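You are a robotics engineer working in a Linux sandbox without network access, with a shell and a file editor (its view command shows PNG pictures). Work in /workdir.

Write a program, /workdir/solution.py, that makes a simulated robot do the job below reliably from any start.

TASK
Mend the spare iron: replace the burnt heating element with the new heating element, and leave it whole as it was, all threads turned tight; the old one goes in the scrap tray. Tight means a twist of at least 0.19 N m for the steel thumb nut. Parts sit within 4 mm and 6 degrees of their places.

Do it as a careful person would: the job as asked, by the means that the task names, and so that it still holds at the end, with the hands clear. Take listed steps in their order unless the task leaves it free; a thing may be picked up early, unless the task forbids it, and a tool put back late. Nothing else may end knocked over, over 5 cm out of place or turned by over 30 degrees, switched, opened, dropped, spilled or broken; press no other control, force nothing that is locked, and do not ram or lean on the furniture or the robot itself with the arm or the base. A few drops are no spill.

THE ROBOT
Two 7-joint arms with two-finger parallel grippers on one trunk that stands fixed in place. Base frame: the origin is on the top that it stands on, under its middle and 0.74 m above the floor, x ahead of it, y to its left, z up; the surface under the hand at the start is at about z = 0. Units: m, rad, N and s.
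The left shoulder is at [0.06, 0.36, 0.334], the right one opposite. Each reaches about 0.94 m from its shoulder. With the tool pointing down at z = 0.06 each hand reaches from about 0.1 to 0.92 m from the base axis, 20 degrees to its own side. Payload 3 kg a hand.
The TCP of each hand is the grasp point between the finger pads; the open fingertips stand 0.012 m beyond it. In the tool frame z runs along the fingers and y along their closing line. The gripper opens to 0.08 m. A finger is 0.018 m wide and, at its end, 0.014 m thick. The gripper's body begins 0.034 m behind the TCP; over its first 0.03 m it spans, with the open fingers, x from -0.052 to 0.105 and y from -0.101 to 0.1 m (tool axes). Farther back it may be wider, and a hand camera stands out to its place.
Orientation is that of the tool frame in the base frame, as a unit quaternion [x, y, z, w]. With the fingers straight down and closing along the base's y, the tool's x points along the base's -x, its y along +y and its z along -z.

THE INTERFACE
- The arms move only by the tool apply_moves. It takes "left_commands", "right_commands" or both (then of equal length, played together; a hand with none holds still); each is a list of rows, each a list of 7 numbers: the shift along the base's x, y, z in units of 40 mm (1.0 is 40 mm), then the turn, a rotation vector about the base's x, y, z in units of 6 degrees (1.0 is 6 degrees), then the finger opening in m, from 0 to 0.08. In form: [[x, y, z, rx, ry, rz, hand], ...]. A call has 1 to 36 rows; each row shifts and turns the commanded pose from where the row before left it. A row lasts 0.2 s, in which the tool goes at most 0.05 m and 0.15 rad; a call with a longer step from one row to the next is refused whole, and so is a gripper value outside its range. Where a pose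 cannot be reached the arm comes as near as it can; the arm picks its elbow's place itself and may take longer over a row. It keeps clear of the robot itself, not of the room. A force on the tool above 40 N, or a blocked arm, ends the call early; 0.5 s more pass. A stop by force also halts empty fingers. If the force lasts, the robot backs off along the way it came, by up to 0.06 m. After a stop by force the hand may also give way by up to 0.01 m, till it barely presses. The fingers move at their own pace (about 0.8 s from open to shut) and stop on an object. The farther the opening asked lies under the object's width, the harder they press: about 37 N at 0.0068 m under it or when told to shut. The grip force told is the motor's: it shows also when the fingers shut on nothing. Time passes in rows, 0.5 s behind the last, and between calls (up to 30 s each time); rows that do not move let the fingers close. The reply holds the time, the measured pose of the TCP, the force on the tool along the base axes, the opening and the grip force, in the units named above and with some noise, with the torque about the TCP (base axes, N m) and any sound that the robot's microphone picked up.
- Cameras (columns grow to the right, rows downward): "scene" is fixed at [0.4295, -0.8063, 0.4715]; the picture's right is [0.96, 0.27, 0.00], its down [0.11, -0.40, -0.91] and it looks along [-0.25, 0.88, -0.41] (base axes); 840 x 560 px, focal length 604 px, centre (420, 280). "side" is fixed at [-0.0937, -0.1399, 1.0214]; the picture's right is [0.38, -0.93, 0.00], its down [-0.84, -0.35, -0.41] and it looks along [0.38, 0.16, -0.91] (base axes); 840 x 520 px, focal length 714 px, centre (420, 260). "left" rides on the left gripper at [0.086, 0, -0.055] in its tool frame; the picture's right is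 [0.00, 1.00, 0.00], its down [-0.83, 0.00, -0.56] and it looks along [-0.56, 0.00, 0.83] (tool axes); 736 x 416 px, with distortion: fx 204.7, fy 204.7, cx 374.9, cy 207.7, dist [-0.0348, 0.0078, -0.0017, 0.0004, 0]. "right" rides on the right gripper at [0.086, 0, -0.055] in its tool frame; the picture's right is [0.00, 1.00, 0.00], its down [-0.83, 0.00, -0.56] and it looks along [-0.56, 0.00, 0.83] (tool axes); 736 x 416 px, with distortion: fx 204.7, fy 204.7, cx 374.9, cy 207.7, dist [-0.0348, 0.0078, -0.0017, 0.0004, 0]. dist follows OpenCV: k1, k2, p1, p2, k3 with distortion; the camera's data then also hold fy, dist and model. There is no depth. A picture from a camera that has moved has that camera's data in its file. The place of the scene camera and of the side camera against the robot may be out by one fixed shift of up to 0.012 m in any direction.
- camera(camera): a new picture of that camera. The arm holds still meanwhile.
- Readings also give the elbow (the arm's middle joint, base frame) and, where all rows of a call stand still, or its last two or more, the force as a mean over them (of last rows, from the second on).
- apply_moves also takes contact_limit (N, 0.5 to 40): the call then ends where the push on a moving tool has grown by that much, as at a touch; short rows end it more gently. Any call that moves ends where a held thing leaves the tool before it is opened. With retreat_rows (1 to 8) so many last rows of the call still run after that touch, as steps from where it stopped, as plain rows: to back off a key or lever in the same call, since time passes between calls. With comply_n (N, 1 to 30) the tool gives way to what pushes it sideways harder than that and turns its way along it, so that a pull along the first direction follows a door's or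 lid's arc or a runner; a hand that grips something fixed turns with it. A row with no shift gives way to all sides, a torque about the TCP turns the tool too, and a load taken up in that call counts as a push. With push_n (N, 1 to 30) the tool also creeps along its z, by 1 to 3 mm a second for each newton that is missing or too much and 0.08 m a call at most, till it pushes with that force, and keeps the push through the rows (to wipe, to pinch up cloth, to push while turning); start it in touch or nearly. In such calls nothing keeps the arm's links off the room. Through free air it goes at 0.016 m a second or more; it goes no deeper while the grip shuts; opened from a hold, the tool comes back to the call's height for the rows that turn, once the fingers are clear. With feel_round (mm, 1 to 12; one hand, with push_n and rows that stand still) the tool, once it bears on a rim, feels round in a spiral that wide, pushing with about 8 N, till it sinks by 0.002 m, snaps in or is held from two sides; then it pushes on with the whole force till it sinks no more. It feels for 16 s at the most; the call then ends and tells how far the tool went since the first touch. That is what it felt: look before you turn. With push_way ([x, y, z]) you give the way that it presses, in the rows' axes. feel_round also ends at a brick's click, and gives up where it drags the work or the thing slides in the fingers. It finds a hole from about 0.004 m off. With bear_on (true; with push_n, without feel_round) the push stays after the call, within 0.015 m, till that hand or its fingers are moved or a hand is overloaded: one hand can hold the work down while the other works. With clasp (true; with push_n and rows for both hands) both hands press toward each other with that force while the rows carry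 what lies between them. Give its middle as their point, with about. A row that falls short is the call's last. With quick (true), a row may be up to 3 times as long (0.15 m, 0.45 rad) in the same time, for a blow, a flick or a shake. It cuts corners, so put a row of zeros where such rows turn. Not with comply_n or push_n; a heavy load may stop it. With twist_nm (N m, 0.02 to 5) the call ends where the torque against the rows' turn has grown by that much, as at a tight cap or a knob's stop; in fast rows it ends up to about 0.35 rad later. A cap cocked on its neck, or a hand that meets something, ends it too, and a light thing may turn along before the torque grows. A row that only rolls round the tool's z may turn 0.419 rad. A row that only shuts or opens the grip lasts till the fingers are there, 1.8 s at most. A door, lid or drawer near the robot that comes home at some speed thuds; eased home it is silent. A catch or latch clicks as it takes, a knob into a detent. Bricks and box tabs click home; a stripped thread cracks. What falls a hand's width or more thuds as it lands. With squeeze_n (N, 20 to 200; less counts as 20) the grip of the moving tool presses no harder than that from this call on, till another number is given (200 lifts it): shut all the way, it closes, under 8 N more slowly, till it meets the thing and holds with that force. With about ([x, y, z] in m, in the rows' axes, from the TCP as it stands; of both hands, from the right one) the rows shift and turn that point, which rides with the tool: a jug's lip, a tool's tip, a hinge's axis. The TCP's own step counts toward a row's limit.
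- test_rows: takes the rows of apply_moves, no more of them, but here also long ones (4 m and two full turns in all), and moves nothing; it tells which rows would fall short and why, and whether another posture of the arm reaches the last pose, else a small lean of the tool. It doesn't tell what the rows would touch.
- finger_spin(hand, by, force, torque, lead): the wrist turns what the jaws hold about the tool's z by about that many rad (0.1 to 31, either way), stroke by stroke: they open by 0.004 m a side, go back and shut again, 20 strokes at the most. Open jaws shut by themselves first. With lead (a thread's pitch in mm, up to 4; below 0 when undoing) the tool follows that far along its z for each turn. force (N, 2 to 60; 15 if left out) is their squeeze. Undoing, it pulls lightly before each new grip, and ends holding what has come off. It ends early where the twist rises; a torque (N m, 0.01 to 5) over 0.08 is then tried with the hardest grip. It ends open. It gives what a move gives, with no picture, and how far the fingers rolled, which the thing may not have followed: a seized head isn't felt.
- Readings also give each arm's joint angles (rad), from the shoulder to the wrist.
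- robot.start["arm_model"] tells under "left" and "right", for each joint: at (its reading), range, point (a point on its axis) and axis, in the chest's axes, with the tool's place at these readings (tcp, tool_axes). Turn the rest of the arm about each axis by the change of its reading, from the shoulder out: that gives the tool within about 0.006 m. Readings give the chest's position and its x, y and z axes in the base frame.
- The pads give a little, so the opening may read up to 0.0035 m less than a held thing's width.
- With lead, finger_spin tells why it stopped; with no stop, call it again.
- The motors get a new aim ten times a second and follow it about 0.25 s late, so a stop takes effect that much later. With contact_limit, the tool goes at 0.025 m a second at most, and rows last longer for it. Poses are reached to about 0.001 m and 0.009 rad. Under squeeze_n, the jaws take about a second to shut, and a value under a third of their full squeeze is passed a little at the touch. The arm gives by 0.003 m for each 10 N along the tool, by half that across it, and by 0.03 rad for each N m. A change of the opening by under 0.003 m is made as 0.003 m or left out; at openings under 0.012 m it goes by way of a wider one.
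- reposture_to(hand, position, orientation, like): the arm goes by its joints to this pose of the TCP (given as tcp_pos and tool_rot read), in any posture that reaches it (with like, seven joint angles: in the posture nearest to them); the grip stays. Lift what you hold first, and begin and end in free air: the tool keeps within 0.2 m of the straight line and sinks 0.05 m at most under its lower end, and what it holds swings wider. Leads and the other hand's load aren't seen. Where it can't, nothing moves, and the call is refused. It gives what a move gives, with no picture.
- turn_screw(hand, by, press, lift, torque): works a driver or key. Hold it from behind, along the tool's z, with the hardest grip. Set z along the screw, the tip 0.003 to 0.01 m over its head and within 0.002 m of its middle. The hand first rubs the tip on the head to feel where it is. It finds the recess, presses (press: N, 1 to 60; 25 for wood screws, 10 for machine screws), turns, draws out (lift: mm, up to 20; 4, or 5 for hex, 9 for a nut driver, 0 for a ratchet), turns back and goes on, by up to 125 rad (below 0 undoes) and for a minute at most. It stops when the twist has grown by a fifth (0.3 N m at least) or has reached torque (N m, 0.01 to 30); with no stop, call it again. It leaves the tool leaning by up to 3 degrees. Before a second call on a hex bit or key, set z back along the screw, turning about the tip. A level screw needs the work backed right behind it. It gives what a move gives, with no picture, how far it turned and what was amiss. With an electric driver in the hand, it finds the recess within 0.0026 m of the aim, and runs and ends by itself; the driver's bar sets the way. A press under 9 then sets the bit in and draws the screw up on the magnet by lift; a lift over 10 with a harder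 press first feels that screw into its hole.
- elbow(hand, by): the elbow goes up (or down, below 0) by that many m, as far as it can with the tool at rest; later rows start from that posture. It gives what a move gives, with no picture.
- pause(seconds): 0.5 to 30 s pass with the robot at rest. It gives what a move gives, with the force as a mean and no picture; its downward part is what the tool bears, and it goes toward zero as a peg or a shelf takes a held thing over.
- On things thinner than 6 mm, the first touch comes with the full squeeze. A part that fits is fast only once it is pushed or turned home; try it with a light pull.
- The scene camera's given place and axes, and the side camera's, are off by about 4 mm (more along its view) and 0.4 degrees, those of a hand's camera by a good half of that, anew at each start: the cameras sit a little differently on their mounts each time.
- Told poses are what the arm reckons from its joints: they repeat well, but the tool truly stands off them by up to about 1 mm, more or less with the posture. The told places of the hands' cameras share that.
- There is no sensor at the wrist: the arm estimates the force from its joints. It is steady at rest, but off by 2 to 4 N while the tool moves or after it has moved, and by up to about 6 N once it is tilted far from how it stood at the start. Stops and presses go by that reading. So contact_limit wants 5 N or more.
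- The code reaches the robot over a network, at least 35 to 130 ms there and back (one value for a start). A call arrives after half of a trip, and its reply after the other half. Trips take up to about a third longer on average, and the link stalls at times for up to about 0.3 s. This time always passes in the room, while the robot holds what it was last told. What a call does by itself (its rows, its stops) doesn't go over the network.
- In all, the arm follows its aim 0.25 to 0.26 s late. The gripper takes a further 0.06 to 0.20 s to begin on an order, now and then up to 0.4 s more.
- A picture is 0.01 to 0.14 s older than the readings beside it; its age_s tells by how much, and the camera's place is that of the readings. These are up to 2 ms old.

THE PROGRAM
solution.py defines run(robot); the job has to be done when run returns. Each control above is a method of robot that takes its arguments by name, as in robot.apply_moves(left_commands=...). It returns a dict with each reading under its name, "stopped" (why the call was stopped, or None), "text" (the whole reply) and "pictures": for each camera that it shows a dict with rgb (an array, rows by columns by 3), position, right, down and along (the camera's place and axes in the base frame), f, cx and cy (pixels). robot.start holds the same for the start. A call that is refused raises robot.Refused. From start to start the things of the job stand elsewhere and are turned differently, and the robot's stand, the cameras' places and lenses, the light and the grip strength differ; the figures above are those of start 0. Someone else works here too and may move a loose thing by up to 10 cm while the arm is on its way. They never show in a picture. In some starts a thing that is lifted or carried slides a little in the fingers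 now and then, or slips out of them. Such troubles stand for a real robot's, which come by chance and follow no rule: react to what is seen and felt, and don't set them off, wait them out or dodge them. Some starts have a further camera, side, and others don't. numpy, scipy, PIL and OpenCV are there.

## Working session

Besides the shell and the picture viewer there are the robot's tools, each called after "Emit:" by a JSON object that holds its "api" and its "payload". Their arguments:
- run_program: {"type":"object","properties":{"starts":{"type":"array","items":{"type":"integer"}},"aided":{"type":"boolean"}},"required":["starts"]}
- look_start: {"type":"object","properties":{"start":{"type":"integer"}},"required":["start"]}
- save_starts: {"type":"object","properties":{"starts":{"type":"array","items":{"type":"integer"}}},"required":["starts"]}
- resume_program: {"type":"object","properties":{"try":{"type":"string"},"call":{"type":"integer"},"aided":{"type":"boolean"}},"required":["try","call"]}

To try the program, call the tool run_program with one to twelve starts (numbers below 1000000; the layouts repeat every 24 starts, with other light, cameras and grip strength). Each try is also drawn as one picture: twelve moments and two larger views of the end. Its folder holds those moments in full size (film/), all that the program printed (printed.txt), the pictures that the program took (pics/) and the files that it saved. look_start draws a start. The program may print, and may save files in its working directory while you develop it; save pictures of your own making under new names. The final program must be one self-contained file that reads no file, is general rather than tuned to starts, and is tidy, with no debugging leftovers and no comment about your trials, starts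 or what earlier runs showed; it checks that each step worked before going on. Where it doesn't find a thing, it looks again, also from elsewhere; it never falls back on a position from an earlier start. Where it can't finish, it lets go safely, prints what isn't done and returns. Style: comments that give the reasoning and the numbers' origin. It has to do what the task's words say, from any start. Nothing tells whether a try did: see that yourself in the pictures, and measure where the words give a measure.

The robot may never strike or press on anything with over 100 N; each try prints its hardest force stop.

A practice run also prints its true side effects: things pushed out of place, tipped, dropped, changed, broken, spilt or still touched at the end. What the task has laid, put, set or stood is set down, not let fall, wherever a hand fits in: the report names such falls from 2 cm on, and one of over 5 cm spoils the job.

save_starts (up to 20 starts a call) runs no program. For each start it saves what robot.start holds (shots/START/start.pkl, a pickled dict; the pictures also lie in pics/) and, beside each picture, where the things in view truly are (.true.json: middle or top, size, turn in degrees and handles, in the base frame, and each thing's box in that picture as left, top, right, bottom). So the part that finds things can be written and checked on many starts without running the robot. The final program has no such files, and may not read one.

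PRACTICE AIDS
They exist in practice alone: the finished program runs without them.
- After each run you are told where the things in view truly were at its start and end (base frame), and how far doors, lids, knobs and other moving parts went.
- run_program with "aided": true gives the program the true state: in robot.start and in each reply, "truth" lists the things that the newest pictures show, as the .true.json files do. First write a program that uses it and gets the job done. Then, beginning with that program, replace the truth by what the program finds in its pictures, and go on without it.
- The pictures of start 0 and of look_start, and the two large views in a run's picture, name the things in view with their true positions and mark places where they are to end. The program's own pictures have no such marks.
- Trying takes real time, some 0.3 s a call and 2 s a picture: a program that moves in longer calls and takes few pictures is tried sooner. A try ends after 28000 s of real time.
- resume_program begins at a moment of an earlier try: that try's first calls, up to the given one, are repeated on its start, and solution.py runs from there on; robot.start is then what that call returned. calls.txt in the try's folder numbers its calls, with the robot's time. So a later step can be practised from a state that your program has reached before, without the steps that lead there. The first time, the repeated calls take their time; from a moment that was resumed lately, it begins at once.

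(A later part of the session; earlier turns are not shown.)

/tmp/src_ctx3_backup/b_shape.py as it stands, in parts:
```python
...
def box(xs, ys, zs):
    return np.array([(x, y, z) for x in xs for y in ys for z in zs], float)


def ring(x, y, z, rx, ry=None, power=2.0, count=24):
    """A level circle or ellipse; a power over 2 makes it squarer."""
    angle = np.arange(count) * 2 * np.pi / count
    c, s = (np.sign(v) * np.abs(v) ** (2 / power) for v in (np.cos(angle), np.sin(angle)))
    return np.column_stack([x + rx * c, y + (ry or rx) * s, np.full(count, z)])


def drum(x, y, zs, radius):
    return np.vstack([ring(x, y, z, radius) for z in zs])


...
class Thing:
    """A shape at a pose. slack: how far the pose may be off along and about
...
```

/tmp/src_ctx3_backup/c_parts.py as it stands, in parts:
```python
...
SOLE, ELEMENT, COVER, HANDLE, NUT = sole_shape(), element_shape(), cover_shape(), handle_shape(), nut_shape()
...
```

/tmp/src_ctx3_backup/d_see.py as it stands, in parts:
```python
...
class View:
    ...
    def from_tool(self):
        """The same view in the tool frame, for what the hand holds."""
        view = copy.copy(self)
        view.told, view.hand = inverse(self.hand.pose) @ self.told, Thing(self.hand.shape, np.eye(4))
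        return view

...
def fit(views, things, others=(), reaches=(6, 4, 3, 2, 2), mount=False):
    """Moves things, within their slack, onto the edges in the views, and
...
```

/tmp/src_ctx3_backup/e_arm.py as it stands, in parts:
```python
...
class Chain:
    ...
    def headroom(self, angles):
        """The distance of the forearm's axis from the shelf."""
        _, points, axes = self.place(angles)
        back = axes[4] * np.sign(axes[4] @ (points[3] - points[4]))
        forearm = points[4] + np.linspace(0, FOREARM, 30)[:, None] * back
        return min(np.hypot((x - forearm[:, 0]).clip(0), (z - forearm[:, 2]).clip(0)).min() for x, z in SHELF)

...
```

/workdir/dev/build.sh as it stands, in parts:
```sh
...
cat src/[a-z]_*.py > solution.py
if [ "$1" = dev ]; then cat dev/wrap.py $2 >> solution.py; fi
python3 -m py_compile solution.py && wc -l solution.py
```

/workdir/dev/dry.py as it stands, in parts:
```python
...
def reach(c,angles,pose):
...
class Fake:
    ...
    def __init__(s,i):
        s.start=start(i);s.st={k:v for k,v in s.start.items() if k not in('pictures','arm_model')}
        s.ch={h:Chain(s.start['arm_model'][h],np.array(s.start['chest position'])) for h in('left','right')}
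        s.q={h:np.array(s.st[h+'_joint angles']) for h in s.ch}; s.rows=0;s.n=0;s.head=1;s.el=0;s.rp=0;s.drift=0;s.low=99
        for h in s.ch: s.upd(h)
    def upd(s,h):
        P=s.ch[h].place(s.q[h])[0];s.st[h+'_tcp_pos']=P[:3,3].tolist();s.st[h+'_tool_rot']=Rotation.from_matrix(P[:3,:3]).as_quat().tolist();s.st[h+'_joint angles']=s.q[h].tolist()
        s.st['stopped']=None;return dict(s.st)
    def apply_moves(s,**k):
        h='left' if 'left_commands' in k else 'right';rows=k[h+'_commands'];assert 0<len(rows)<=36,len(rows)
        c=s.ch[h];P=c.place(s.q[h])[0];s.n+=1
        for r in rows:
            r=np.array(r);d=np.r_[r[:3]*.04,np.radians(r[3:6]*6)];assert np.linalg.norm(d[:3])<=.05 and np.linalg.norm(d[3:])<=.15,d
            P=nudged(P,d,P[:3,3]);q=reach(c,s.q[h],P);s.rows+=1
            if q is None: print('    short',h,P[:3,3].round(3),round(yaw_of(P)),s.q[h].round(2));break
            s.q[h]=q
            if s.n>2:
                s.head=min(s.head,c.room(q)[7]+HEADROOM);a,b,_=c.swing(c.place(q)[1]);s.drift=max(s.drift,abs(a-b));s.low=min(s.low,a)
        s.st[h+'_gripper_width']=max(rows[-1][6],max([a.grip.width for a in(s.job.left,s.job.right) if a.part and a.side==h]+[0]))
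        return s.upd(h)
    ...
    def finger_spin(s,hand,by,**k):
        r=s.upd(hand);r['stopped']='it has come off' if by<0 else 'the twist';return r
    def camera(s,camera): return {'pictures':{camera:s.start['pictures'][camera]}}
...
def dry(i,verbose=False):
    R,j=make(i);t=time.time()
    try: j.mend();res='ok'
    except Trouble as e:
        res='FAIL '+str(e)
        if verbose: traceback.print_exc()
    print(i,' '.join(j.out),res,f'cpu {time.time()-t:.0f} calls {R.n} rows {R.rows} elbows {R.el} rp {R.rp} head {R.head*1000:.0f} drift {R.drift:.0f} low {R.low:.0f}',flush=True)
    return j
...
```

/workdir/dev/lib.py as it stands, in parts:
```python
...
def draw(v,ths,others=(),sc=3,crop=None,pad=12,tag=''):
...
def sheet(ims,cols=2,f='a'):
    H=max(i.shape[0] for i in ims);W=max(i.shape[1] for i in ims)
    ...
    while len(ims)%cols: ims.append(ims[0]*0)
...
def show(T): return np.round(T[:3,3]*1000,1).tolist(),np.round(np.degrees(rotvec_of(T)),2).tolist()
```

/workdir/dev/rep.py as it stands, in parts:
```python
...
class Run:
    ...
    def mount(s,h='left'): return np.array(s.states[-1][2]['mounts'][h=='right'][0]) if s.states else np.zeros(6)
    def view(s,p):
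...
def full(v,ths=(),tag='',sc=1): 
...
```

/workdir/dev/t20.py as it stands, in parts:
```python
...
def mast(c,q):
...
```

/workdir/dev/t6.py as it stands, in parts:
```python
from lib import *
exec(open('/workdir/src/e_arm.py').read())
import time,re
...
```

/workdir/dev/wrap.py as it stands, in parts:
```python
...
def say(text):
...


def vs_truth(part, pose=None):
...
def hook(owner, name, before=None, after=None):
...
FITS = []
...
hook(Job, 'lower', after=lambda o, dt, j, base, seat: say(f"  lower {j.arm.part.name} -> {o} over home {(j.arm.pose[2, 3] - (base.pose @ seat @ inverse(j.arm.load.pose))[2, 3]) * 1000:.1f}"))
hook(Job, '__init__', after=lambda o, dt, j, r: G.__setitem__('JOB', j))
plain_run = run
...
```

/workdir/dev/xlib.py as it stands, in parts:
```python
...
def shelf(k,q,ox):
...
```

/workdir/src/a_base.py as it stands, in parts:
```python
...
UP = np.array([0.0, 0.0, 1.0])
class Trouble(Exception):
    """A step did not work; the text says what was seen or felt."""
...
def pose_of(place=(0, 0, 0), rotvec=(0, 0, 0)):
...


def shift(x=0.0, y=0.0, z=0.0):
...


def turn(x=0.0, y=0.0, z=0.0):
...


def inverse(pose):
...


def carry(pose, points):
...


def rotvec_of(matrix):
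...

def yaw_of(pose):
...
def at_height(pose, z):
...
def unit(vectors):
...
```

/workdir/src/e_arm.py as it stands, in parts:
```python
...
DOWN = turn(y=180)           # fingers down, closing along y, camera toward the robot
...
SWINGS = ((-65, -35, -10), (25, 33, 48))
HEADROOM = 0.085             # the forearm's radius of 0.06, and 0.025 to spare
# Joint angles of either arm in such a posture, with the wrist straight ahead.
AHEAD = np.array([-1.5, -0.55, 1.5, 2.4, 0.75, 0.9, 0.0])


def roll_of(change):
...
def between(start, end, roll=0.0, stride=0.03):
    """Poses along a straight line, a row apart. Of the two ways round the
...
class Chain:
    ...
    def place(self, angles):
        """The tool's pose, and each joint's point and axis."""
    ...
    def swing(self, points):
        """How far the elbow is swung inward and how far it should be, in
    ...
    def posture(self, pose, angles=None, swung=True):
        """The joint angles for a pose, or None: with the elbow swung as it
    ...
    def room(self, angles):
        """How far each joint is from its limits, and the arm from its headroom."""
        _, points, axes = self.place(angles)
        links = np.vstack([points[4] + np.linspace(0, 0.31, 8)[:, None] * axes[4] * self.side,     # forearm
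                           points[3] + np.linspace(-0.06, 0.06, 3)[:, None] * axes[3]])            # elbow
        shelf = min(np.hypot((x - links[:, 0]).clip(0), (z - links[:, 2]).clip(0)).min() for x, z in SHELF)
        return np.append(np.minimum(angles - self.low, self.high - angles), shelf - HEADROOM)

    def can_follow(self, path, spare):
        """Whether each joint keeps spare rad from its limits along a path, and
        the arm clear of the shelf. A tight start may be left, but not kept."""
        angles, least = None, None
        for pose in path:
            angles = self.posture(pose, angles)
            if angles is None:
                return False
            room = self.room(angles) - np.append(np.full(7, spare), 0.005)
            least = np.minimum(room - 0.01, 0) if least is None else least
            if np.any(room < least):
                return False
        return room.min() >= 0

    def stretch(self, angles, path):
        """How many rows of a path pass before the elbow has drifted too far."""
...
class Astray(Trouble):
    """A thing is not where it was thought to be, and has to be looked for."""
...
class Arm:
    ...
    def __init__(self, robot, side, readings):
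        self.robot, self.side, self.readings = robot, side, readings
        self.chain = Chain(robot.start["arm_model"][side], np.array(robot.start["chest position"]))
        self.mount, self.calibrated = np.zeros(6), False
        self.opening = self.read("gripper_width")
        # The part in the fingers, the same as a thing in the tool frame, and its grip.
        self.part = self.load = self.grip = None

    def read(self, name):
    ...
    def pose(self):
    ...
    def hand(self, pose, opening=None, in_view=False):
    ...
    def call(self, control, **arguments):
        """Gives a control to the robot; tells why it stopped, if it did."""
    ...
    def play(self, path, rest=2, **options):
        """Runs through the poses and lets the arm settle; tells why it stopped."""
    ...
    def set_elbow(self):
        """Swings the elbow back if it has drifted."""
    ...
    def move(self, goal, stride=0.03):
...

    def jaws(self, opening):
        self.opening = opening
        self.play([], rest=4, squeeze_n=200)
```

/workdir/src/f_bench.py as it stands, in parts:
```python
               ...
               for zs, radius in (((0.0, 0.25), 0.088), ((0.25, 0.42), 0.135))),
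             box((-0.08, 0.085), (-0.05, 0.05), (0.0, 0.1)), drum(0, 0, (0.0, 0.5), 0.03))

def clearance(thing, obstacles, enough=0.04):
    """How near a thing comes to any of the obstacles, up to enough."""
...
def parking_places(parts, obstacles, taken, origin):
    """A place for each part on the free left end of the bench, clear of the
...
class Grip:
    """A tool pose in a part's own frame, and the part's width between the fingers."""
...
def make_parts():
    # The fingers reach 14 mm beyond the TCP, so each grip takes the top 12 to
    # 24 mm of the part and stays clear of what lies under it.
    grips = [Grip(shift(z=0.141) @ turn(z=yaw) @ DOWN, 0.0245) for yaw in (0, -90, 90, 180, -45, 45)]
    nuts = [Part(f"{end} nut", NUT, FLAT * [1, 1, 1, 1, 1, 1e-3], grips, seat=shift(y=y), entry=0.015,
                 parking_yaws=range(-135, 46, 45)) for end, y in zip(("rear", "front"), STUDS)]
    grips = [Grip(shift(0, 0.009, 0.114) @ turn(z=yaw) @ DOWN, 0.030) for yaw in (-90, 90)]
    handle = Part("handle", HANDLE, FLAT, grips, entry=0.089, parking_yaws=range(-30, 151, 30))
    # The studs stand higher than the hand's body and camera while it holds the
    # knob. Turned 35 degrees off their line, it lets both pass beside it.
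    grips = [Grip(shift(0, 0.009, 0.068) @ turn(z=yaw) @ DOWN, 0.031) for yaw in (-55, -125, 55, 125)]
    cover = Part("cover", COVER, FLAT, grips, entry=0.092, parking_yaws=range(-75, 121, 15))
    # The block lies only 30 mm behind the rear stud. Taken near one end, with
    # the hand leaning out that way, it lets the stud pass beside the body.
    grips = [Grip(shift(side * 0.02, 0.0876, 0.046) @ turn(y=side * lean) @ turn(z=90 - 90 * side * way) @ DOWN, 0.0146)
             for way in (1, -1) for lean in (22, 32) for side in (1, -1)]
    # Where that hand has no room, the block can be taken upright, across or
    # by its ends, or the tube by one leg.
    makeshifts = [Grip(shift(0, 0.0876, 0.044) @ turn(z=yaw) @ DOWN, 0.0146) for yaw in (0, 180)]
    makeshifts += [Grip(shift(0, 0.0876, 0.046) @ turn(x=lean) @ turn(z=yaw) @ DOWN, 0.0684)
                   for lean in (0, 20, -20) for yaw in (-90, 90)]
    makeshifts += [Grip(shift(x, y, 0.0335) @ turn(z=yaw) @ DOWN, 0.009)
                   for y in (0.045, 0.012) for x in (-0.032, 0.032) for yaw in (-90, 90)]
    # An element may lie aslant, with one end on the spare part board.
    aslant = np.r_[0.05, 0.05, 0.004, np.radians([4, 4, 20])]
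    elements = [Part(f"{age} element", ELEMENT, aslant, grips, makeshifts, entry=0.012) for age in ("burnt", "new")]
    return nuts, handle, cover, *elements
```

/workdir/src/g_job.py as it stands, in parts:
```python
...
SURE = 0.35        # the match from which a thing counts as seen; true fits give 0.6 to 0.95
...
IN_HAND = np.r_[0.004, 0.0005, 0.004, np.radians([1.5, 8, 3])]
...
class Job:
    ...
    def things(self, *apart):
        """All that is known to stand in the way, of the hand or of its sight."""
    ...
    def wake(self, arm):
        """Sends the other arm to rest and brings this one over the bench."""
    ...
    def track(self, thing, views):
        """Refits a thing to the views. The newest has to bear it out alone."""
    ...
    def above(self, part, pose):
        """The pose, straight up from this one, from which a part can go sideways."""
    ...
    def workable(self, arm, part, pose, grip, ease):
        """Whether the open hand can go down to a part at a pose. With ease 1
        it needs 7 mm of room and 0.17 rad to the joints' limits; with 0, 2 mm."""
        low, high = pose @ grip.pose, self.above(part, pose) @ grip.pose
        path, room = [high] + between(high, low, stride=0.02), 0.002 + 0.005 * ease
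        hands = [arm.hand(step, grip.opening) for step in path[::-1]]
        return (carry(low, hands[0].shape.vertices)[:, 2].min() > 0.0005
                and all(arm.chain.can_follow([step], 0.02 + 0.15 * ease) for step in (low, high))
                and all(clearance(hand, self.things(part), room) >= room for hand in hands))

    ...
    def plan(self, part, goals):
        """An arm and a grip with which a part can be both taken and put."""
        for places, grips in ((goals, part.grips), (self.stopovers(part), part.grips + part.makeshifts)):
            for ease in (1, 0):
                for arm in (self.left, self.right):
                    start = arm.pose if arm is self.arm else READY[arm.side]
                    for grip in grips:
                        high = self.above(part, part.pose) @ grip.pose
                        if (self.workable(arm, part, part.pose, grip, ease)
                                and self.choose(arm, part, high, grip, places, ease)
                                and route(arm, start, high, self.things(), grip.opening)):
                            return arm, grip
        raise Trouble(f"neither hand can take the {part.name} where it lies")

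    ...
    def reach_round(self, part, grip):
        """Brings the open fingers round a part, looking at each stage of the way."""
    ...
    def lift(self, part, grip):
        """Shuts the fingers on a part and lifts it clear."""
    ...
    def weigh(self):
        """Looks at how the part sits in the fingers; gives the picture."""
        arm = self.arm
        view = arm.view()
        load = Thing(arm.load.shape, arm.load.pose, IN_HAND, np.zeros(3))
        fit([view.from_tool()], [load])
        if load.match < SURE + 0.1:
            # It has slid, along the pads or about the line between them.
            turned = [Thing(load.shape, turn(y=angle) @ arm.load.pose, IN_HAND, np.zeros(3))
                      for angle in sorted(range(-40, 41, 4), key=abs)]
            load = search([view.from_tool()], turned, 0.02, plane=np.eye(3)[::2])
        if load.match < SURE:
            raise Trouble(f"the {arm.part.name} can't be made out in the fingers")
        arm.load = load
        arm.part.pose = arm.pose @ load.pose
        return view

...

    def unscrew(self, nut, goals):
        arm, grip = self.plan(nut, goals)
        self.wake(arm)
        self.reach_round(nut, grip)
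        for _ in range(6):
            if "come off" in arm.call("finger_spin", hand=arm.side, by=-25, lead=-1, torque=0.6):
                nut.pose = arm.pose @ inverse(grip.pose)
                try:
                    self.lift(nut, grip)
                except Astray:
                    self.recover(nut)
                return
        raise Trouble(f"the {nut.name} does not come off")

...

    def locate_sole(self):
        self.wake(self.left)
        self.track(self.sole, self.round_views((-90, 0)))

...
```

```bash
cd /workdir/dev && cat > t21.py <<'E'
from t20 import *
c=[d[3] for d in D if d[0]=='023_start1' and d[2]=='left'][0]
for nm,q in (('1',[-.41,-.69,1.66,2.53,1.03,.85,1.66]),('7',[-.55,-.72,1.78,2.37,.99,.89,1.77]),('0',[-.19,-.31,1.4,2.72,.62,.56,2.08])):
    q=np.array(q);P=c.place(q)[0];print(nm)
    for k in range(1,19):
        q=c.posture(P@turn(z=10*k),q,swung=False)
        if q is None: print('none');break
        if k%3==0:print(round(yaw_of(P@turn(z=10*k)@DOWN)),q,'swing %.0f'%c.swing(c.place(q)[1])[0],'head %.0f'%(c.room(q)[7]*1000+85),'mast %.3f'%mast(c,q)[0])
E
python3 t21.py; cd ..; for n in 0 5 6 14 18; do echo "--- $n"; grep -A60 '== unscrew rear' runs/023_start$n/say.txt | grep -E 'weigh|spin|lower' | cut -c1-220 | sed 's/{.*}//'; done
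```

```text
1
39 [-0.42 -0.59  1.68  2.54  0.94  0.77  1.19] swing 33 head 263 mast 0.133
9 [-0.44 -0.48  1.69  2.56  0.82  0.69  0.74] swing 27 head 230 mast 0.158
-21 [-0.46 -0.36  1.71  2.57  0.68  0.62  0.32] swing 21 head 195 mast 0.187
-51 [-0.51 -0.25  1.74  2.59  0.51  0.56 -0.09] swing 14 head 162 mast 0.214
-81 [-0.58 -0.16  1.79  2.6   0.34  0.52 -0.49] swing 9 head 134 mast 0.232
-111 [-0.69 -0.1   1.88  2.61  0.22  0.51 -0.93] swing 5 head 119 mast 0.239
7
41 [-0.58 -0.63  1.82  2.38  0.9   0.82  1.3 ] swing 35 head 261 mast 0.110
11 [-0.62 -0.53  1.87  2.39  0.8   0.75  0.84] swing 29 head 232 mast 0.134
-19 [-0.69 -0.44  1.93  2.41  0.68  0.69  0.39] swing 23 head 203 mast 0.161
-49 [-0.77 -0.36  2.01  2.42  0.56  0.65 -0.05] swing 18 head 178 mast 0.185
-79 [-0.86 -0.29  2.1   2.43  0.46  0.61 -0.5 ] swing 14 head 158 mast 0.203
-109 [-0.96 -0.25  2.19  2.43  0.38  0.59 -0.97] swing 12 head 145 mast 0.216
0
51 [-0.11 -0.23  1.3   2.73  0.48  0.52  1.65] swing 13 head 161 mast 0.234
21 [-0.02 -0.18  1.2   2.74  0.38  0.5   1.2 ] swing 10 head 145 mast 0.241
-9 [ 0.07 -0.15  1.09  2.74  0.32  0.49  0.72] swing 8 head 136 mast 0.245
-39 [ 0.15 -0.14  1.01  2.75  0.27  0.48  0.23] swing 7 head 130 mast 0.247
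-69 [ 0.22 -0.12  0.93  2.75  0.24  0.48 -0.27] swing 6 head 125 mast 0.249
-99 [ 0.28 -0.11  0.86  2.75  0.21  0.47 -0.77] swing 5 head 122 mast 0.251
--- 0
[34 p10 130s]    finger_spin  p=[0.2347, 0.0082, 0.1424] F=[-0.6, -0.4, -1.6] w=0.0405 STOP= fingers rolled: -13.963 | strokes: 5
[35 p10 206s]    finger_spin  p=[0.2346, 0.0085, 0.1449] F=[0.8, 0.8, -0.9] w=0.0386 STOP= fingers rolled: -15.708 | strokes: 6
[36 p10 251s]    finger_spin  p=[0.2349, 0.009, 0.1515] F=[-1.2, -0.1, -2.4] w=0.0245 STOP=it has come off its thread and is still held fingers rolled: -9.425 | strok
[39 p11 254s]   weigh rear nut m 0.81 s 289 w 0.0243 slid [0.2, 0.0, -0.6] [-0.3, -0.2, 0.0] at [234.7, 8.9, 176.0] yaw 82.1 tilt 1.3 ERR [-0.3, 0.9, 0.0] Ttilt 1
--- 5
[32 p10 132s]    finger_spin  p=[0.3348, -0.0415, 0.1425] F=[1.0, -0.2, 1.2] w=0.0405 STOP= fingers rolled: -13.963 | strokes: 5
[33 p10 194s]    finger_spin  p=[0.3346, -0.0413, 0.144] F=[-1.0, 0.3, -0.8] w=0.0405 STOP= fingers rolled: -12.566 | strokes: 5
[34 p10 280s]    finger_spin  p=[0.3328, -0.042, 0.1465] F=[1.7, 0.3, 0.8] w=0.0402 STOP= fingers rolled: -15.132 | strokes: 7
[35 p10 298s]    finger_spin  p=[0.3341, -0.0409, 0.1511] F=[2.0, -1.1, -0.6] w=0.0254 STOP=it has come off its thread and is still held fingers rolled: -3.84 | strok
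[39 p11 303s]   weigh rear nut m 0.82 s 322 w 0.0251 slid [-0.8, 0.1, 0.1] [-0.0, 0.3, -0.0] at [334.2, -39.8, 175.3] yaw 85.9 tilt 0.9 ERR [0.2, 1.2, -0.7] Ttilt 1
[49 p12 318s]   weigh rear nut m 0.79 s 323 w 0.0251 slid [-0.5, 0.2, -0.1] [0.1, 0.2, 0.0] at [546.3, 367.1, 58.9] yaw -135.0 tilt 0.1 ERR [-0.7, 0.1, -0.1]
[52 p12 324s]   lower rear nut -> True over home 0.1
[53 p13 324s]   weigh rear nut m 0.75 s 323 w 0.0251 slid [-0.3, 0.1, -0.1] [0.0, 0.2, 0.0] at [546.9, 365.7, 8.6] yaw -135.0 tilt 0.4 ERR [-0.1, -0.3, -0.4]
[70 p16 412s]    finger_spin  p=[0.3349, -0.1391, 0.1423] F=[1.4, -1.2, 0.3] w=0.0405 STOP= fingers rolled: -13.282 | strokes: 5
[71 p16 476s]    finger_spin  p=[0.3343, -0.139, 0.1445] F=[-1.0, -0.4, -0.3] w=0.0394 STOP= fingers rolled: -13.09 | strokes: 5
[72 p16 542s]    finger_spin  p=[0.3341, -0.1387, 0.1505] F=[0.3, -1.2, 0.1] w=0.0254 STOP=it has come off its thread and is still held fingers rolled: -12.566 | stro
[75 p17 545s]   weigh front nut m 0.76 s 332 w 0.0251 slid [-0.4, -0.1, -1.4] [-0.4, -0.7, 0.1] at [334.5, -138.2, 175.5] yaw 70.2 tilt 0.2 ERR [0.5, 0.8, 0.5] Ttilt 1
--- 6
[36 p10 149s]    finger_spin  p=[0.3352, 0.0085, 0.1439] F=[2.6, 0.7, 0.3] w=0.0394 STOP= fingers rolled: -17.279 | strokes: 7
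[37 p10 223s]    finger_spin  p=[0.335, 0.0087, 0.1468] F=[3.1, 2.7, -0.3] w=0.0406 STOP= fingers rolled: -15.708 | strokes: 6
[38 p10 299s]    finger_spin  p=[0.3347, 0.0091, 0.1488] F=[2.2, 2.2, 0.0] w=0.0403 STOP= fingers rolled: -15.708 | strokes: 6
[39 p10 317s]    finger_spin  p=[0.3344, 0.0083, 0.1546] F=[2.6, 0.5, -0.1] w=0.0252 STOP=it has come off its thread and is still held fingers rolled: -3.142 | stroke
[42 p11 320s]   weigh rear nut m 0.78 s 308 w 0.0249 slid [-0.2, 0.1, 1.2] [0.4, 0.6, -0.0] at [334.4, 8.8, 177.0] yaw 91.5 tilt 1.6 ERR [0.4, -0.2, 1.0] Ttilt 2
[48 p12 332s]   weigh rear nut m 0.77 s 308 w 0.0249 slid [-0.4, -0.0, 1.3] [0.8, 0.3, 0.0] at [381.5, 446.7, 58.4] yaw -89.9 tilt 0.4 ERR [-0.5, 0.7, 0.4] Ttilt 1
[51 p12 338s]   lower rear nut -> True over home 0.6
[52 p13 338s]   weigh rear nut m 0.81 s 307 w 0.0249 slid [-0.4, 0.0, 1.6] [0.7, 0.6, 0.0] at [382.3, 446.5, 8.8] yaw -89.9 tilt 0.2 ERR [0.3, 0.5, -0.2]
[69 p16 424s]    finger_spin  p=[0.3347, -0.0897, 0.1429] F=[4.3, 0.8, -0.5] w=0.0406 STOP= fingers rolled: -13.439 | strokes: 5
[70 p16 486s]    finger_spin  p=[0.3345, -0.0897, 0.1448] F=[1.8, 0.9, -0.4] w=0.0386 STOP= fingers rolled: -12.566 | strokes: 5
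[71 p16 549s]    finger_spin  p=[0.3343, -0.0895, 0.1466] F=[1.4, 0.9, 0.8] w=0.0386 STOP= fingers rolled: -12.566 | strokes: 5
[72 p16 567s]    finger_spin  p=[0.3335, -0.0908, 0.1512] F=[3.2, 2.0, -0.2] w=0.0244 STOP=it has come off its thread and is still held fingers rolled: -3.491 | strok
[76 p17 572s]   weigh front nut m 0.79 s 288 w 0.0244 slid [-0.8, 0.0, -0.4] [-0.5, -0.0, -0.0] at [333.7, -89.6, 175.9] yaw 70.1 tilt 0.8 ERR [0.7, 0.4, 0.9] Ttilt 1
--- 14
[35 p10 134s]    finger_spin  p=[0.2849, -0.0418, 0.143] F=[3.5, 1.4, 0.2] w=0.0405 STOP= fingers rolled: -13.963 | strokes: 5
[36 p10 209s]    finger_spin  p=[0.2845, -0.0419, 0.1447] F=[2.0, 0.6, -0.8] w=0.0384 STOP= fingers rolled: -15.708 | strokes: 6
[37 p10 269s]    finger_spin  p=[0.2843, -0.0418, 0.1516] F=[1.7, 0.8, -0.7] w=0.0246 STOP=it has come off its thread and is still held fingers rolled: -12.566 | stro
[41 p11 273s]   weigh rear nut m 0.84 s 283 w 0.0242 slid [-1.0, 0.1, 0.3] [0.1, 0.6, -0.1] at [283.8, -41.2, 175.7] yaw 81.9 tilt 0.6 ERR [-0.2, 0.8, -0.3] Ttilt 1
[47 p12 283s]   weigh rear nut m 0.67 s 277 w 0.0242 slid [-1.1, -0.0, 2.3] [0.1, 0.8, -0.0] at [586.4, 335.4, 56.7] yaw -0.4 tilt 0.6 ERR [0.4, -0.6, -0.3]
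[50 p12 289s]   lower rear nut -> True over home -0.3
[51 p13 289s]   weigh rear nut m 0.85 s 277 w 0.0242 slid [-0.6, -0.2, 2.1] [0.1, 0.9, 0.1] at [586.1, 335.5, 8.3] yaw -0.1 tilt 0.2 ERR [0.1, -0.5, -0.7]
[64 p16 380s]    finger_spin  p=[0.2849, -0.1396, 0.1421] F=[1.4, 1.9, -0.3] w=0.0405 STOP= fingers rolled: -12.811 | strokes: 5
[65 p16 447s]    finger_spin  p=[0.2847, -0.1391, 0.1443] F=[2.6, 1.0, -0.4] w=0.0384 STOP= fingers rolled: -16.581 | strokes: 6
[66 p16 492s]    finger_spin  p=[0.2847, -0.1389, 0.1497] F=[0.3, 0.3, -2.1] w=0.0246 STOP=it has come off its thread and is still held fingers rolled: -9.442 | strok
[69 p17 495s]   weigh front nut m 0.85 s 286 w 0.0242 slid [-0.3, 0.1, -1.6] [0.0, -0.5, -0.1] at [284.9, -138.4, 175.4] yaw 63.6 tilt 0.3 ERR [-0.1, 0.6, -0.6]
--- 18
[36 p10 135s]    finger_spin  p=[0.3343, 0.0575, 0.1422] F=[0.0, -0.2, 0.6] w=0.0395 STOP= fingers rolled: -14.137 | strokes: 6
[37 p10 200s]    finger_spin  p=[0.334, 0.0574, 0.1435] F=[1.1, 0.0, 0.9] w=0.0384 STOP= fingers rolled: -12.566 | strokes: 5
[38 p10 262s]    finger_spin  p=[0.3342, 0.0579, 0.149] F=[-0.2, -0.2, -0.4] w=0.0246 STOP=it has come off its thread and is still held fingers rolled: -12.566 | stro
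[41 p11 264s]   weigh rear nut m 0.64 s 298 w 0.0244 slid [-0.1, -0.1, -1.9] [-0.1, -5.5, 0.1] at [334.2, 58.5, 175.0] yaw 91.8 tilt 5.8 ERR [-0.8, 0.5, -0.0] Ttilt 1
```

```bash
cd /workdir
cd dev && cat >> rep.py <<'E'
exec(open('/workdir/src/g_job.py').read(),globals())
def job_at(r,call,state=-1):
    class Rb: start={**r.start,**{k:v for k,v in r.reads[call-1].items() if k!='pictures'}}
    j=Job(Rb);s=r.states[state][2]
    for t,p in zip((j.bench,j.mat,j.sole,j.tray,j.leaflet,*j.parts),s['poses']): t.pose=None if p is None else np.array(p)
    for a,m in zip((j.left,j.right),s['mounts']): a.mount[:]=m[0];a.calibrated=m[1];a.opening=m[2]
    j.arm=j.left
    return j
E
cat > t22.py <<'E'
from rep import *
np.set_printoptions(precision=2,suppress=True,linewidth=220)
for n,k in ((0,0),(5,1),(14,1)):
    r=Run(f'023_start{n}');j=job_at(r,len(r.log));a=j.arm;c=a.chain
    print(n,a.angles,c.posture(a.pose),c.room(c.posture(a.pose)),clearance(a.hand(a.pose),j.things(j.nuts[k]),.05),clearance(j.nuts[k],j.things(j.nuts[k]),.05))
ims=[]
for n,ps in ((1,(11,12,13)),(9,(11,)),(18,(11,)),(14,(11,12,13))):
    r=Run(f'023_start{n}')
    for p in ps:
        v=r.view(p).from_tool();t=Thing(NUT,inverse(shift(z=.141)@DOWN),IN_HAND*[.3,1,.3,.3,.1,1],np.zeros(3));fit([v],[t]);ims.append(draw(v,[t],sc=3,crop=(325,225,425,335),tag=f'{n} {p} {t.match:.2f} {np.round(t.pose[:3,3]*1000-[0,0,141],1)}'))
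sheet(ims,4)
E
python3 t22.py
```

```text
0 [-0.06 -0.54  1.26  2.7   0.8   0.78  1.97] [ 0.   -0.46  1.2   2.71  0.71  0.72  2.03] [2.86 1.26 1.67 0.33 2.16 0.47 0.05 0.15] 0.02659194904817133 0.026426389403057415
5 [-0.94 -0.67  1.93  2.1   0.81  0.95  1.76] [-1.07 -0.51  2.09  2.12  0.61  0.84  1.88] [1.79 1.22 0.77 0.92 2.25 0.59 0.2  0.09] 0.025476948953211037 0.025981428294950926
14 [-0.76 -0.7   1.84  2.16  0.85  0.96  1.69] [-0.89 -0.48  2.01  2.19  0.61  0.83  1.84] [1.97 1.25 0.85 0.84 2.25 0.58 0.24 0.1 ] 0.025262581830552494 0.0259294982956558
```

View /workdir/dev/a.jpg

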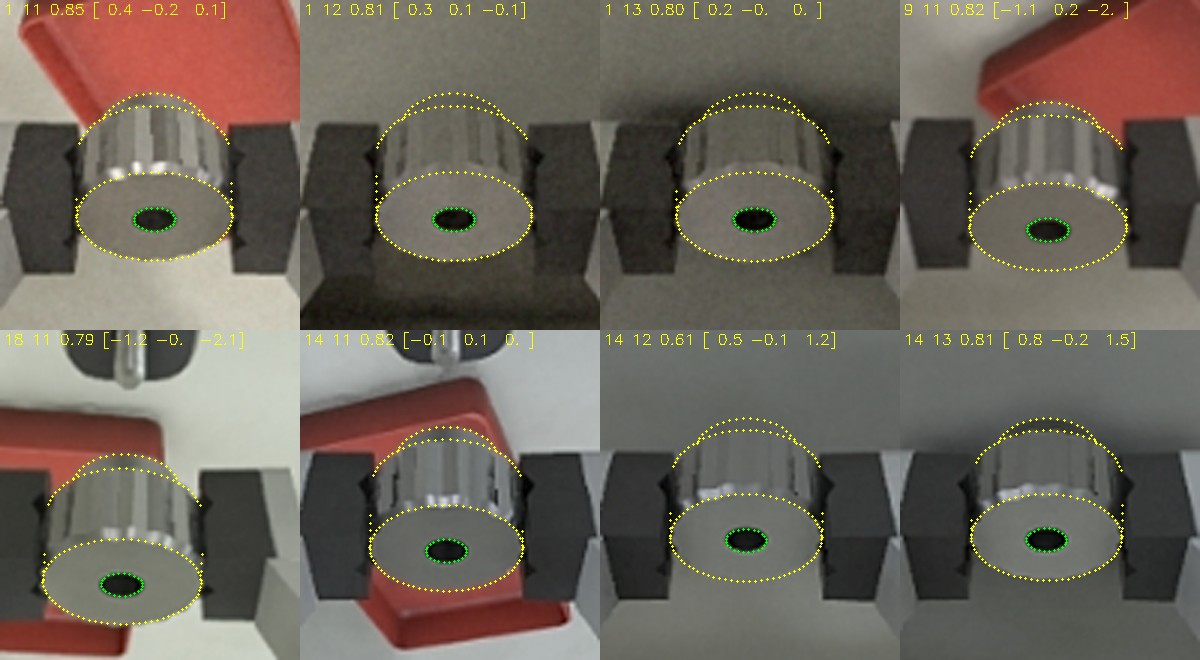

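```bash
cd /workdir/dev && cat > t22.py <<'E'
from rep import *
np.set_printoptions(precision=2,suppress=True,linewidth=220)
for n,k in ((0,0),(5,1),(14,1)):
    r=Run(f'023_start{n}');j=job_at(r,len(r.log));a=j.arm;c=a.chain
    j0=job_at(r,len(r.log),0);aside=[j0.cover,j0.handle,*j0.nuts[::-1]]
    over=j0.left.hand(j0.tray.pose@shift(z=.004)@j0.burnt.upright@j0.burnt.grips[0].pose)
    places=parking_places(aside,j0.things(*aside),[over],j0.bench.pose[:3,3])
    part=j.nuts[k];grip=Grip(inverse(part.pose)@a.pose,.0245);pose=places[part.name]
    goal=j.above(part,pose)@grip.pose
    print(n,show(pose),show(inverse(part.grips[0].pose)@grip.pose),j.workable(a,part,pose,grip,1),j.workable(a,part,pose,grip,0),c.posture(goal),c.posture(a.pose))
    roll=c.side*(c.posture(a.pose)[6]-c.posture(goal)[6])
    path=between(a.pose,at_height(goal,a.pose[2,3]),roll,.025);q=None
    for p in path[::3]:
        q=c.posture(p,q);print('  ',p[:3,3],q,c.room(q)[7].round(3),round(clearance(a.hand(p),j.things(part)),3))
E
python3 t22.py
```

```text
0 ([536.5, 386.4, -126.0], [0.0, 0.0, 0.0]) ([-0.2, -0.0, 0.6], [0.29, 0.21, -0.02]) False False [-1.92 -0.92  1.96  2.35  1.28  0.88 -0.88] [ 0.   -0.46  1.2   2.71  0.71  0.72  2.03]
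   [0.25 0.03 0.18] [ 0.   -0.47  1.15  2.74  0.71  0.72  1.9 ] 0.15 0.027
   [0.3  0.08 0.18] [-0.11 -0.53  1.08  2.79  0.74  0.75  1.48] 0.138 0.04
   [0.34 0.14 0.18] [-0.32 -0.58  1.11  2.8   0.79  0.79  1.03] 0.122 0.04
   [0.39 0.2  0.18] [-0.61 -0.61  1.19  2.77  0.84  0.83  0.58] 0.099 0.04
   [0.43 0.25 0.18] [-0.96 -0.69  1.33  2.69  0.93  0.91  0.11] 0.077 0.037
   [0.48 0.31 0.18] [-1.29 -0.77  1.46  2.57  1.    0.99 -0.3 ] 0.057 0.04
   [0.52 0.37 0.18] [-1.59 -0.82  1.57  2.43  1.03  1.04 -0.65] 0.056 0.04
5 ([516.3, 321.8, -126.0], [-0.0, -0.0, -135.0]) ([0.4, 0.1, 1.3], [0.36, 0.74, -0.07]) False False [-1.74 -0.87  1.97  2.41  1.27  0.81 -3.1 ] [-1.07 -0.51  2.09  2.12  0.61  0.84  1.88]
   [ 0.34 -0.12  0.18] [-1.04 -0.5   2.04  2.16  0.62  0.83  1.7 ] 0.089 0.026
   [ 0.36 -0.07  0.18] [-0.94 -0.49  1.89  2.27  0.66  0.82  1.17] 0.092 0.025
   [ 0.38 -0.01  0.18] [-0.88 -0.49  1.75  2.37  0.7   0.81  0.63] 0.088 0.04
   [0.4  0.04 0.18] [-0.86 -0.51  1.64  2.44  0.73  0.81  0.08] 0.081 0.04
   [0.43 0.09 0.18] [-0.89 -0.53  1.56  2.49  0.77  0.82 -0.48] 0.074 0.04
   [0.45 0.14 0.18] [-0.96 -0.56  1.52  2.53  0.8   0.83 -1.04] 0.065 0.04
   [0.47 0.2  0.18] [-1.08 -0.63  1.51  2.53  0.86  0.87 -1.62] 0.057 0.04
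   [0.49 0.25 0.18] [-1.23 -0.7   1.52  2.51  0.92  0.92 -2.2 ] 0.052 0.04
   [0.51 0.3  0.18] [-1.41 -0.77  1.55  2.47  0.98  0.97 -2.77] 0.053 0.04
14 ([615.9, 230.7, -126.1], [0.0, 0.0, 0.0]) ([0.3, -0.1, 1.6], [-0.02, 0.51, 0.05]) False False [-1.92 -0.91  2.13  2.04  1.08  0.87 -0.44] [-0.89 -0.48  2.01  2.19  0.61  0.83  1.84]
   [ 0.3  -0.12  0.18] [-0.89 -0.47  1.97  2.23  0.62  0.82  1.73] 0.101 0.025
   [ 0.35 -0.06  0.18] [-0.89 -0.47  1.86  2.3   0.65  0.81  1.4 ] 0.095 0.037
   [ 0.4  -0.01  0.18] [-0.96 -0.5   1.78  2.34  0.7   0.83  1.05] 0.08 0.04
   [0.45 0.05 0.18] [-1.09 -0.54  1.76  2.34  0.74  0.85  0.71] 0.061 0.04
   [0.5  0.1  0.18] [-1.26 -0.58  1.78  2.3   0.77  0.88  0.38] 0.042 0.024
   [0.55 0.16 0.18] [-1.46 -0.66  1.81  2.22  0.84  0.94  0.05] 0.04 0.0
   [0.6  0.21 0.18] [-1.67 -0.75  1.84  2.11  0.89  1.02 -0.26] 0.041 0.014
```

```bash
cd /workdir && python3 - <<'E'
p='src/e_arm.py';s=open(p).read()
s=s.replace("""HEADROOM = 0.085             # the forearm's radius of 0.06, and 0.025 to spare
""","""HEADROOM = 0.085             # the forearm's radius of 0.06, and 0.025 to spare
# The mast's foot and direction. Nearer than 0.08 m to it, the robot throws its
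# elbow over to the other side, through the shelf; MAST_ROOM stays clear of that.
MAST, MAST_ROOM = (np.array([0, 0, 0.1]), unit(np.array([-0.1, 0, 0.45]))), 0.098
""")
s=s.replace('''        """How far each joint is from its limits, and the arm from its headroom."""''','''        """How much room is left to each joint's limits, the shelf and the mast."""''')
s=s.replace("""        return np.append(np.minimum(angles - self.low, self.high - angles), shelf - HEADROOM)""","""        mast = np.linalg.norm(np.cross(links - MAST[0], MAST[1]), axis=1).min()
        return np.r_[np.minimum(angles - self.low, self.high - angles), shelf - HEADROOM, mast - MAST_ROOM]""")
s=s.replace("""            room = self.room(angles) - np.append(np.full(7, spare), 0.005)""","""            room = self.room(angles) - np.r_[np.full(7, spare), 0.005, 0.005]""")
s=s.replace("the arm clear of the shelf. A tight","the arm clear of shelf and mast. A tight")
s=s.replace("""        self.opening = self.read("gripper_width")
""","""        self.opening = 0.08
""")
s=s.replace("""    def jaws(self, opening):""",'''    def sweep(self, way):
        """How far the wrist can roll that way, in rad. More than 2 would swing the elbow too far."""
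        path = [self.pose @ pose_of(rotvec=0.1 * k * way * UP) for k in range(1, 21)]
        return 0.1 * self.chain.stretch(self.angles, path)

    def jaws(self, opening):''')
open(p,'w').write(s)

p='src/f_bench.py';s=open(p).read()
s=s.replace("""             box((-0.08, 0.085), (-0.05, 0.05), (0.0, 0.1)), drum(0, 0, (0.0, 0.5), 0.03))""","""             box((-0.11, 0.085), (-0.05, 0.05), (0.0, 0.1)), np.vstack([ring(0, 0, 0.1, 0.03), ring(-0.1, 0, 0.55, 0.03)]))""")
s=s.replace("Grip(shift(z=0.141) @ turn(z=yaw) @ DOWN, 0.0245)","Grip(shift(z=0.1425) @ turn(z=yaw) @ DOWN, 0.0245)")
open(p,'w').write(s)

p='src/g_job.py';s=open(p).read()
s=s.replace("""        hands = [arm.hand(step, grip.opening) for step in path[::-1]]
        return (carry(low, hands[0].shape.vertices)[:, 2].min() > 0.0005
                and all(arm.chain.can_follow([step], 0.02 + 0.15 * ease) for step in (low, high))
                and all(clearance(hand, self.things(part), room) >= room for hand in hands))""","""        hands = [arm.hand(step, grip.opening) for step in path[::-1]]
        return (all(arm.chain.can_follow([step], 0.02 + 0.15 * ease) for step in (low, high))
                and all(clearance(hand, self.things(part), room) >= room for hand in hands))""")
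s=s.replace("""                        high = self.above(part, part.pose) @ grip.pose
                        if (self.workable(arm, part, part.pose, grip, ease)""","""                        high = self.above(part, part.pose) @ grip.pose
                        fingers = carry(part.pose @ grip.pose, arm.hand(high, grip.opening).shape.vertices)
                        if (fingers[:, 2].min() > 0.0005 and self.workable(arm, part, part.pose, grip, ease)""")
s=s.replace("""        load = Thing(arm.load.shape, arm.load.pose, IN_HAND, np.zeros(3))
        fit([view.from_tool()], [load])
        if load.match""","""        # A part seldom turns between the pads, so a fit that has it turn must be clearly better.
        load, swung = (Thing(arm.load.shape, arm.load.pose, IN_HAND * [1, 1, 1, k, k, 1], np.zeros(3)) for k in (0.05, 1))
        for guess in (load, swung):
            fit([view.from_tool()], [guess])
        load = swung if swung.match > load.match + 0.02 else load
        if load.match""")
old=s[s.index("    def unscrew(self, nut, goals):"):s.index("    def locate_sole(self):")]
new='''    def stroke(self, nut, way, torque, look):
        """Turns a nut on (way 1) or off (-1) by one sweep of the wrist; tells why it stopped short."""
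        arm = self.arm
        views = [arm.view()] if look else []
        if arm.sweep(1) + arm.sweep(-1) < 1.4:
            arm.set_elbow()
        back = arm.sweep(-way)
        upright = turn(z=yaw_of(arm.pose @ DOWN) + way * np.degrees(back)) @ DOWN
        arm.play(between(arm.pose, pose_of((nut.pose @ nut.grips[0].pose)[:3, 3]) @ upright, -way * back))
        if look:
            # The two ends of the sweep show it from two sides, which gives its height.
            found = Thing(NUT, nut.pose, nut.slack + np.r_[0, 0, 0.003, 0, 0, 0])
            fit(views + [arm.view()], [found], self.things(nut))
            if found.match < SURE:
                raise Astray(nut, "is not between the fingers")
            nut.pose = found.pose
        angle = max(arm.sweep(way), 0.3)
        stopped = arm.call("finger_spin", hand=arm.side, by=way * angle, lead=way, torque=torque)
        if not stopped:
            nut.pose = shift(z=-way * 0.001 * angle / (2 * np.pi)) @ nut.pose
        return stopped

    def unscrew(self, nut, goals):
        arm, grip = self.plan(nut, goals)
        self.wake(arm)
        self.reach_round(nut, grip)
        for count in range(45):
            if "come off" in self.stroke(nut, -1, 0.6, count % 4 == 3):
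                grip = Grip(inverse(nut.pose) @ at_height(arm.pose, (nut.pose @ grip.pose)[2, 3]), grip.width)
                nut.pose = arm.pose @ inverse(grip.pose)
                self.lift(nut, min(nut.grips, key=lambda g: np.linalg.norm(rotvec_of(inverse(g.pose) @ grip.pose))))
                return
        raise Trouble(f"the {nut.name} does not come off")

    def tighten(self, nut):
        arm = self.arm
        nut.pose = pose_of(nut.pose[:3, 3])
        self.reach_round(nut, nut.grips[0])
        for count in range(45):
            if "twist" in self.stroke(nut, 1, 0.25, count % 4 == 3):
                break
        self.stroke(nut, 1, 0.25, True)
        arm.jaws(0.0425)
        arm.move(shift(z=0.04) @ arm.pose)
        self.track(nut, [arm.view()])

'''
s=s.replace(old,new)
s=s.replace("""                grip = Grip(inverse(nut.pose) @ at_height(arm.pose, (nut.pose @ grip.pose)[2, 3]), grip.width)
                nut.pose = arm.pose @ inverse(grip.pose)
                self.lift(nut, min(nut.grips, key=lambda g: np.linalg.norm(rotvec_of(inverse(g.pose) @ grip.pose))))
""","""                nut.pose = arm.pose @ inverse(grip.pose)
                self.lift(nut, grip)
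""")
open(p,'w').write(s)

p='dev/wrap.py';s=open(p).read()
s=s.replace("hook(Job, '__init__'","""hook(Job, 'stroke', after=lambda o, dt, j, nut, way, tq, look: look and say(f"  stroke {nut.name} m {FITS[-1][1][0][2]:.2f} {vs_truth(nut, FITS[-1][1][0][1])} swing {j.arm.chain.swing(j.arm.chain.place(j.arm.angles)[1])[0]:.0f} yaw {yaw_of(j.arm.pose @ DOWN):.0f}"))
hook(Job, '__init__'""")
open(p,'w').write(s)
p='dev/dry.py';s=open(p).read()
s=s.replace("""        r=s.upd(hand);r['stopped']='it has come off' if by<0 else 'the twist';return r""","""        c=s.ch[hand];P=c.place(s.q[hand])[0]
        for k in np.linspace(0,1,12): s.q[hand]=reach(c,s.q[hand],P@pose_of(rotvec=k*by*UP))
        s.spins.append(round(abs(by),1))
        r=s.upd(hand);r['stopped']=None if len(s.spins)%3 else 'it has come off' if by<0 else 'the twist';return r""")
s=s.replace("s.rows=0;","s.spins=[];s.mast=1;s.rows=0;")
s=s.replace("s.head=min(s.head,","s.mast=min(s.mast,c.room(q)[8]+MAST_ROOM);s.head=min(s.head,")
s=s.replace("low {R.low:.0f}'","low {R.low:.0f} mast {R.mast*1000:.0f} spin {min(R.spins+[9])}'")
open(p,'w').write(s)
E
cd dev && (OMP_NUM_THREADS=1 python3 dry.py 0 1 2 3 4 5 6 7 8 9 10 11 > d1.txt & OMP_NUM_THREADS=1 python3 dry.py 12 13 14 15 16 17 18 19 20 21 22 23 > d2.txt; wait); cat d1.txt d2.txt | sed 's/r:l0 f:l0 h:l0 c:l0 b:l0//;s/c:l0 h:l0 f:l0 r:l0//'
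```

```text
0  n:l8 n:l0 c:l0 h:l0 f:l1 r:l0 ok cpu 16 calls 219 rows 1711 elbows 40 rp 2 head 87 drift 35 low 12 mast 98 spin 2.0
1  n:l0  ok cpu 16 calls 197 rows 1565 elbows 34 rp 2 head 78 drift 54 low -12 mast 92 spin 1.8
2  n:l11 n:l0  ok cpu 18 calls 210 rows 1730 elbows 33 rp 2 head 85 drift 34 low 8 mast 94 spin 1.9
3  n:l0 c:l0 h:l0 f:l1 r:l0 ok cpu 16 calls 204 rows 1685 elbows 37 rp 2 head 77 drift 32 low 12 mast 82 spin 1.8
4  n:l0  ok cpu 16 calls 201 rows 1684 elbows 36 rp 2 head 85 drift 36 low 12 mast 92 spin 2.0
5  n:l0 c:l0 h:l0 f:l0 r:l1 ok cpu 19 calls 205 rows 1676 elbows 39 rp 2 head 87 drift 36 low 12 mast 83 spin 2.0
6  n:r0  ok cpu 19 calls 221 rows 1731 elbows 48 rp 6 head 86 drift 36 low 12 mast 87 spin 2.0
7  n:l16 n:l0  ok cpu 17 calls 208 rows 1713 elbows 39 rp 2 head 85 drift 32 low 12 mast 79 spin 2.0
8  n:r0  ok cpu 16 calls 214 rows 1735 elbows 46 rp 6 head 84 drift 34 low 12 mast 71 spin 1.8
9  n:l12 n:l0  ok cpu 15 calls 216 rows 1715 elbows 40 rp 2 head 86 drift 31 low 12 mast 68 spin 1.8
10  n:l0  ok cpu 15 calls 202 rows 1653 elbows 38 rp 2 head 86 drift 32 low 12 mast 92 spin 1.8
11  n:r0  ok cpu 16 calls 213 rows 1685 elbows 42 rp 6 head 83 drift 34 low 11 mast 96 spin 1.8
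12  n:l2  ok cpu 17 calls 197 rows 1626 elbows 33 rp 2 head 86 drift 32 low 9 mast 91 spin 2.0
13  n:l0  ok cpu 16 calls 202 rows 1614 elbows 38 rp 2 head 80 drift 36 low 4 mast 86 spin 2.0
14  n:l2  ok cpu 18 calls 192 rows 1620 elbows 25 rp 2 head 85 drift 32 low 12 mast 95 spin 1.9
15  n:r0 FAIL the right hand has no clear way to [ 0.337 -0.341  0.086] cpu 18 calls 97 rows 809 elbows 17 rp 4 head 85 drift 36 low 12 mast 109 spin 1.9
16  n:l0  ok cpu 19 calls 212 rows 1655 elbows 45 rp 2 head 76 drift 39 low 9 mast 99 spin 2.0
17  n:l11 n:l0  ok cpu 19 calls 224 rows 1780 elbows 47 rp 2 head 86 drift 36 low 12 mast 91 spin 1.9
18  n:r0  ok cpu 19 calls 215 rows 1765 elbows 43 rp 6 head 85 drift 35 low 12 mast 87 spin 2.0
19  n:r0  ok cpu 16 calls 205 rows 1719 elbows 31 rp 6 head 87 drift 35 low 12 mast 96 spin 1.9
20  n:l1 n:l0  ok cpu 17 calls 225 rows 1787 elbows 45 rp 2 head 86 drift 35 low 12 mast 80 spin 2.0
21  n:l0  ok cpu 15 calls 209 rows 1654 elbows 47 rp 2 head 75 drift 37 low 10 mast 82 spin 2.0
22  n:r1 n:l0  ok cpu 20 calls 226 rows 1859 elbows 44 rp 6 head 85 drift 35 low 12 mast 90 spin 1.9
23  n:r0  ok cpu 16 calls 209 rows 1701 elbows 40 rp 6 head 85 drift 33 low 12 mast 86 spin 2.0
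```

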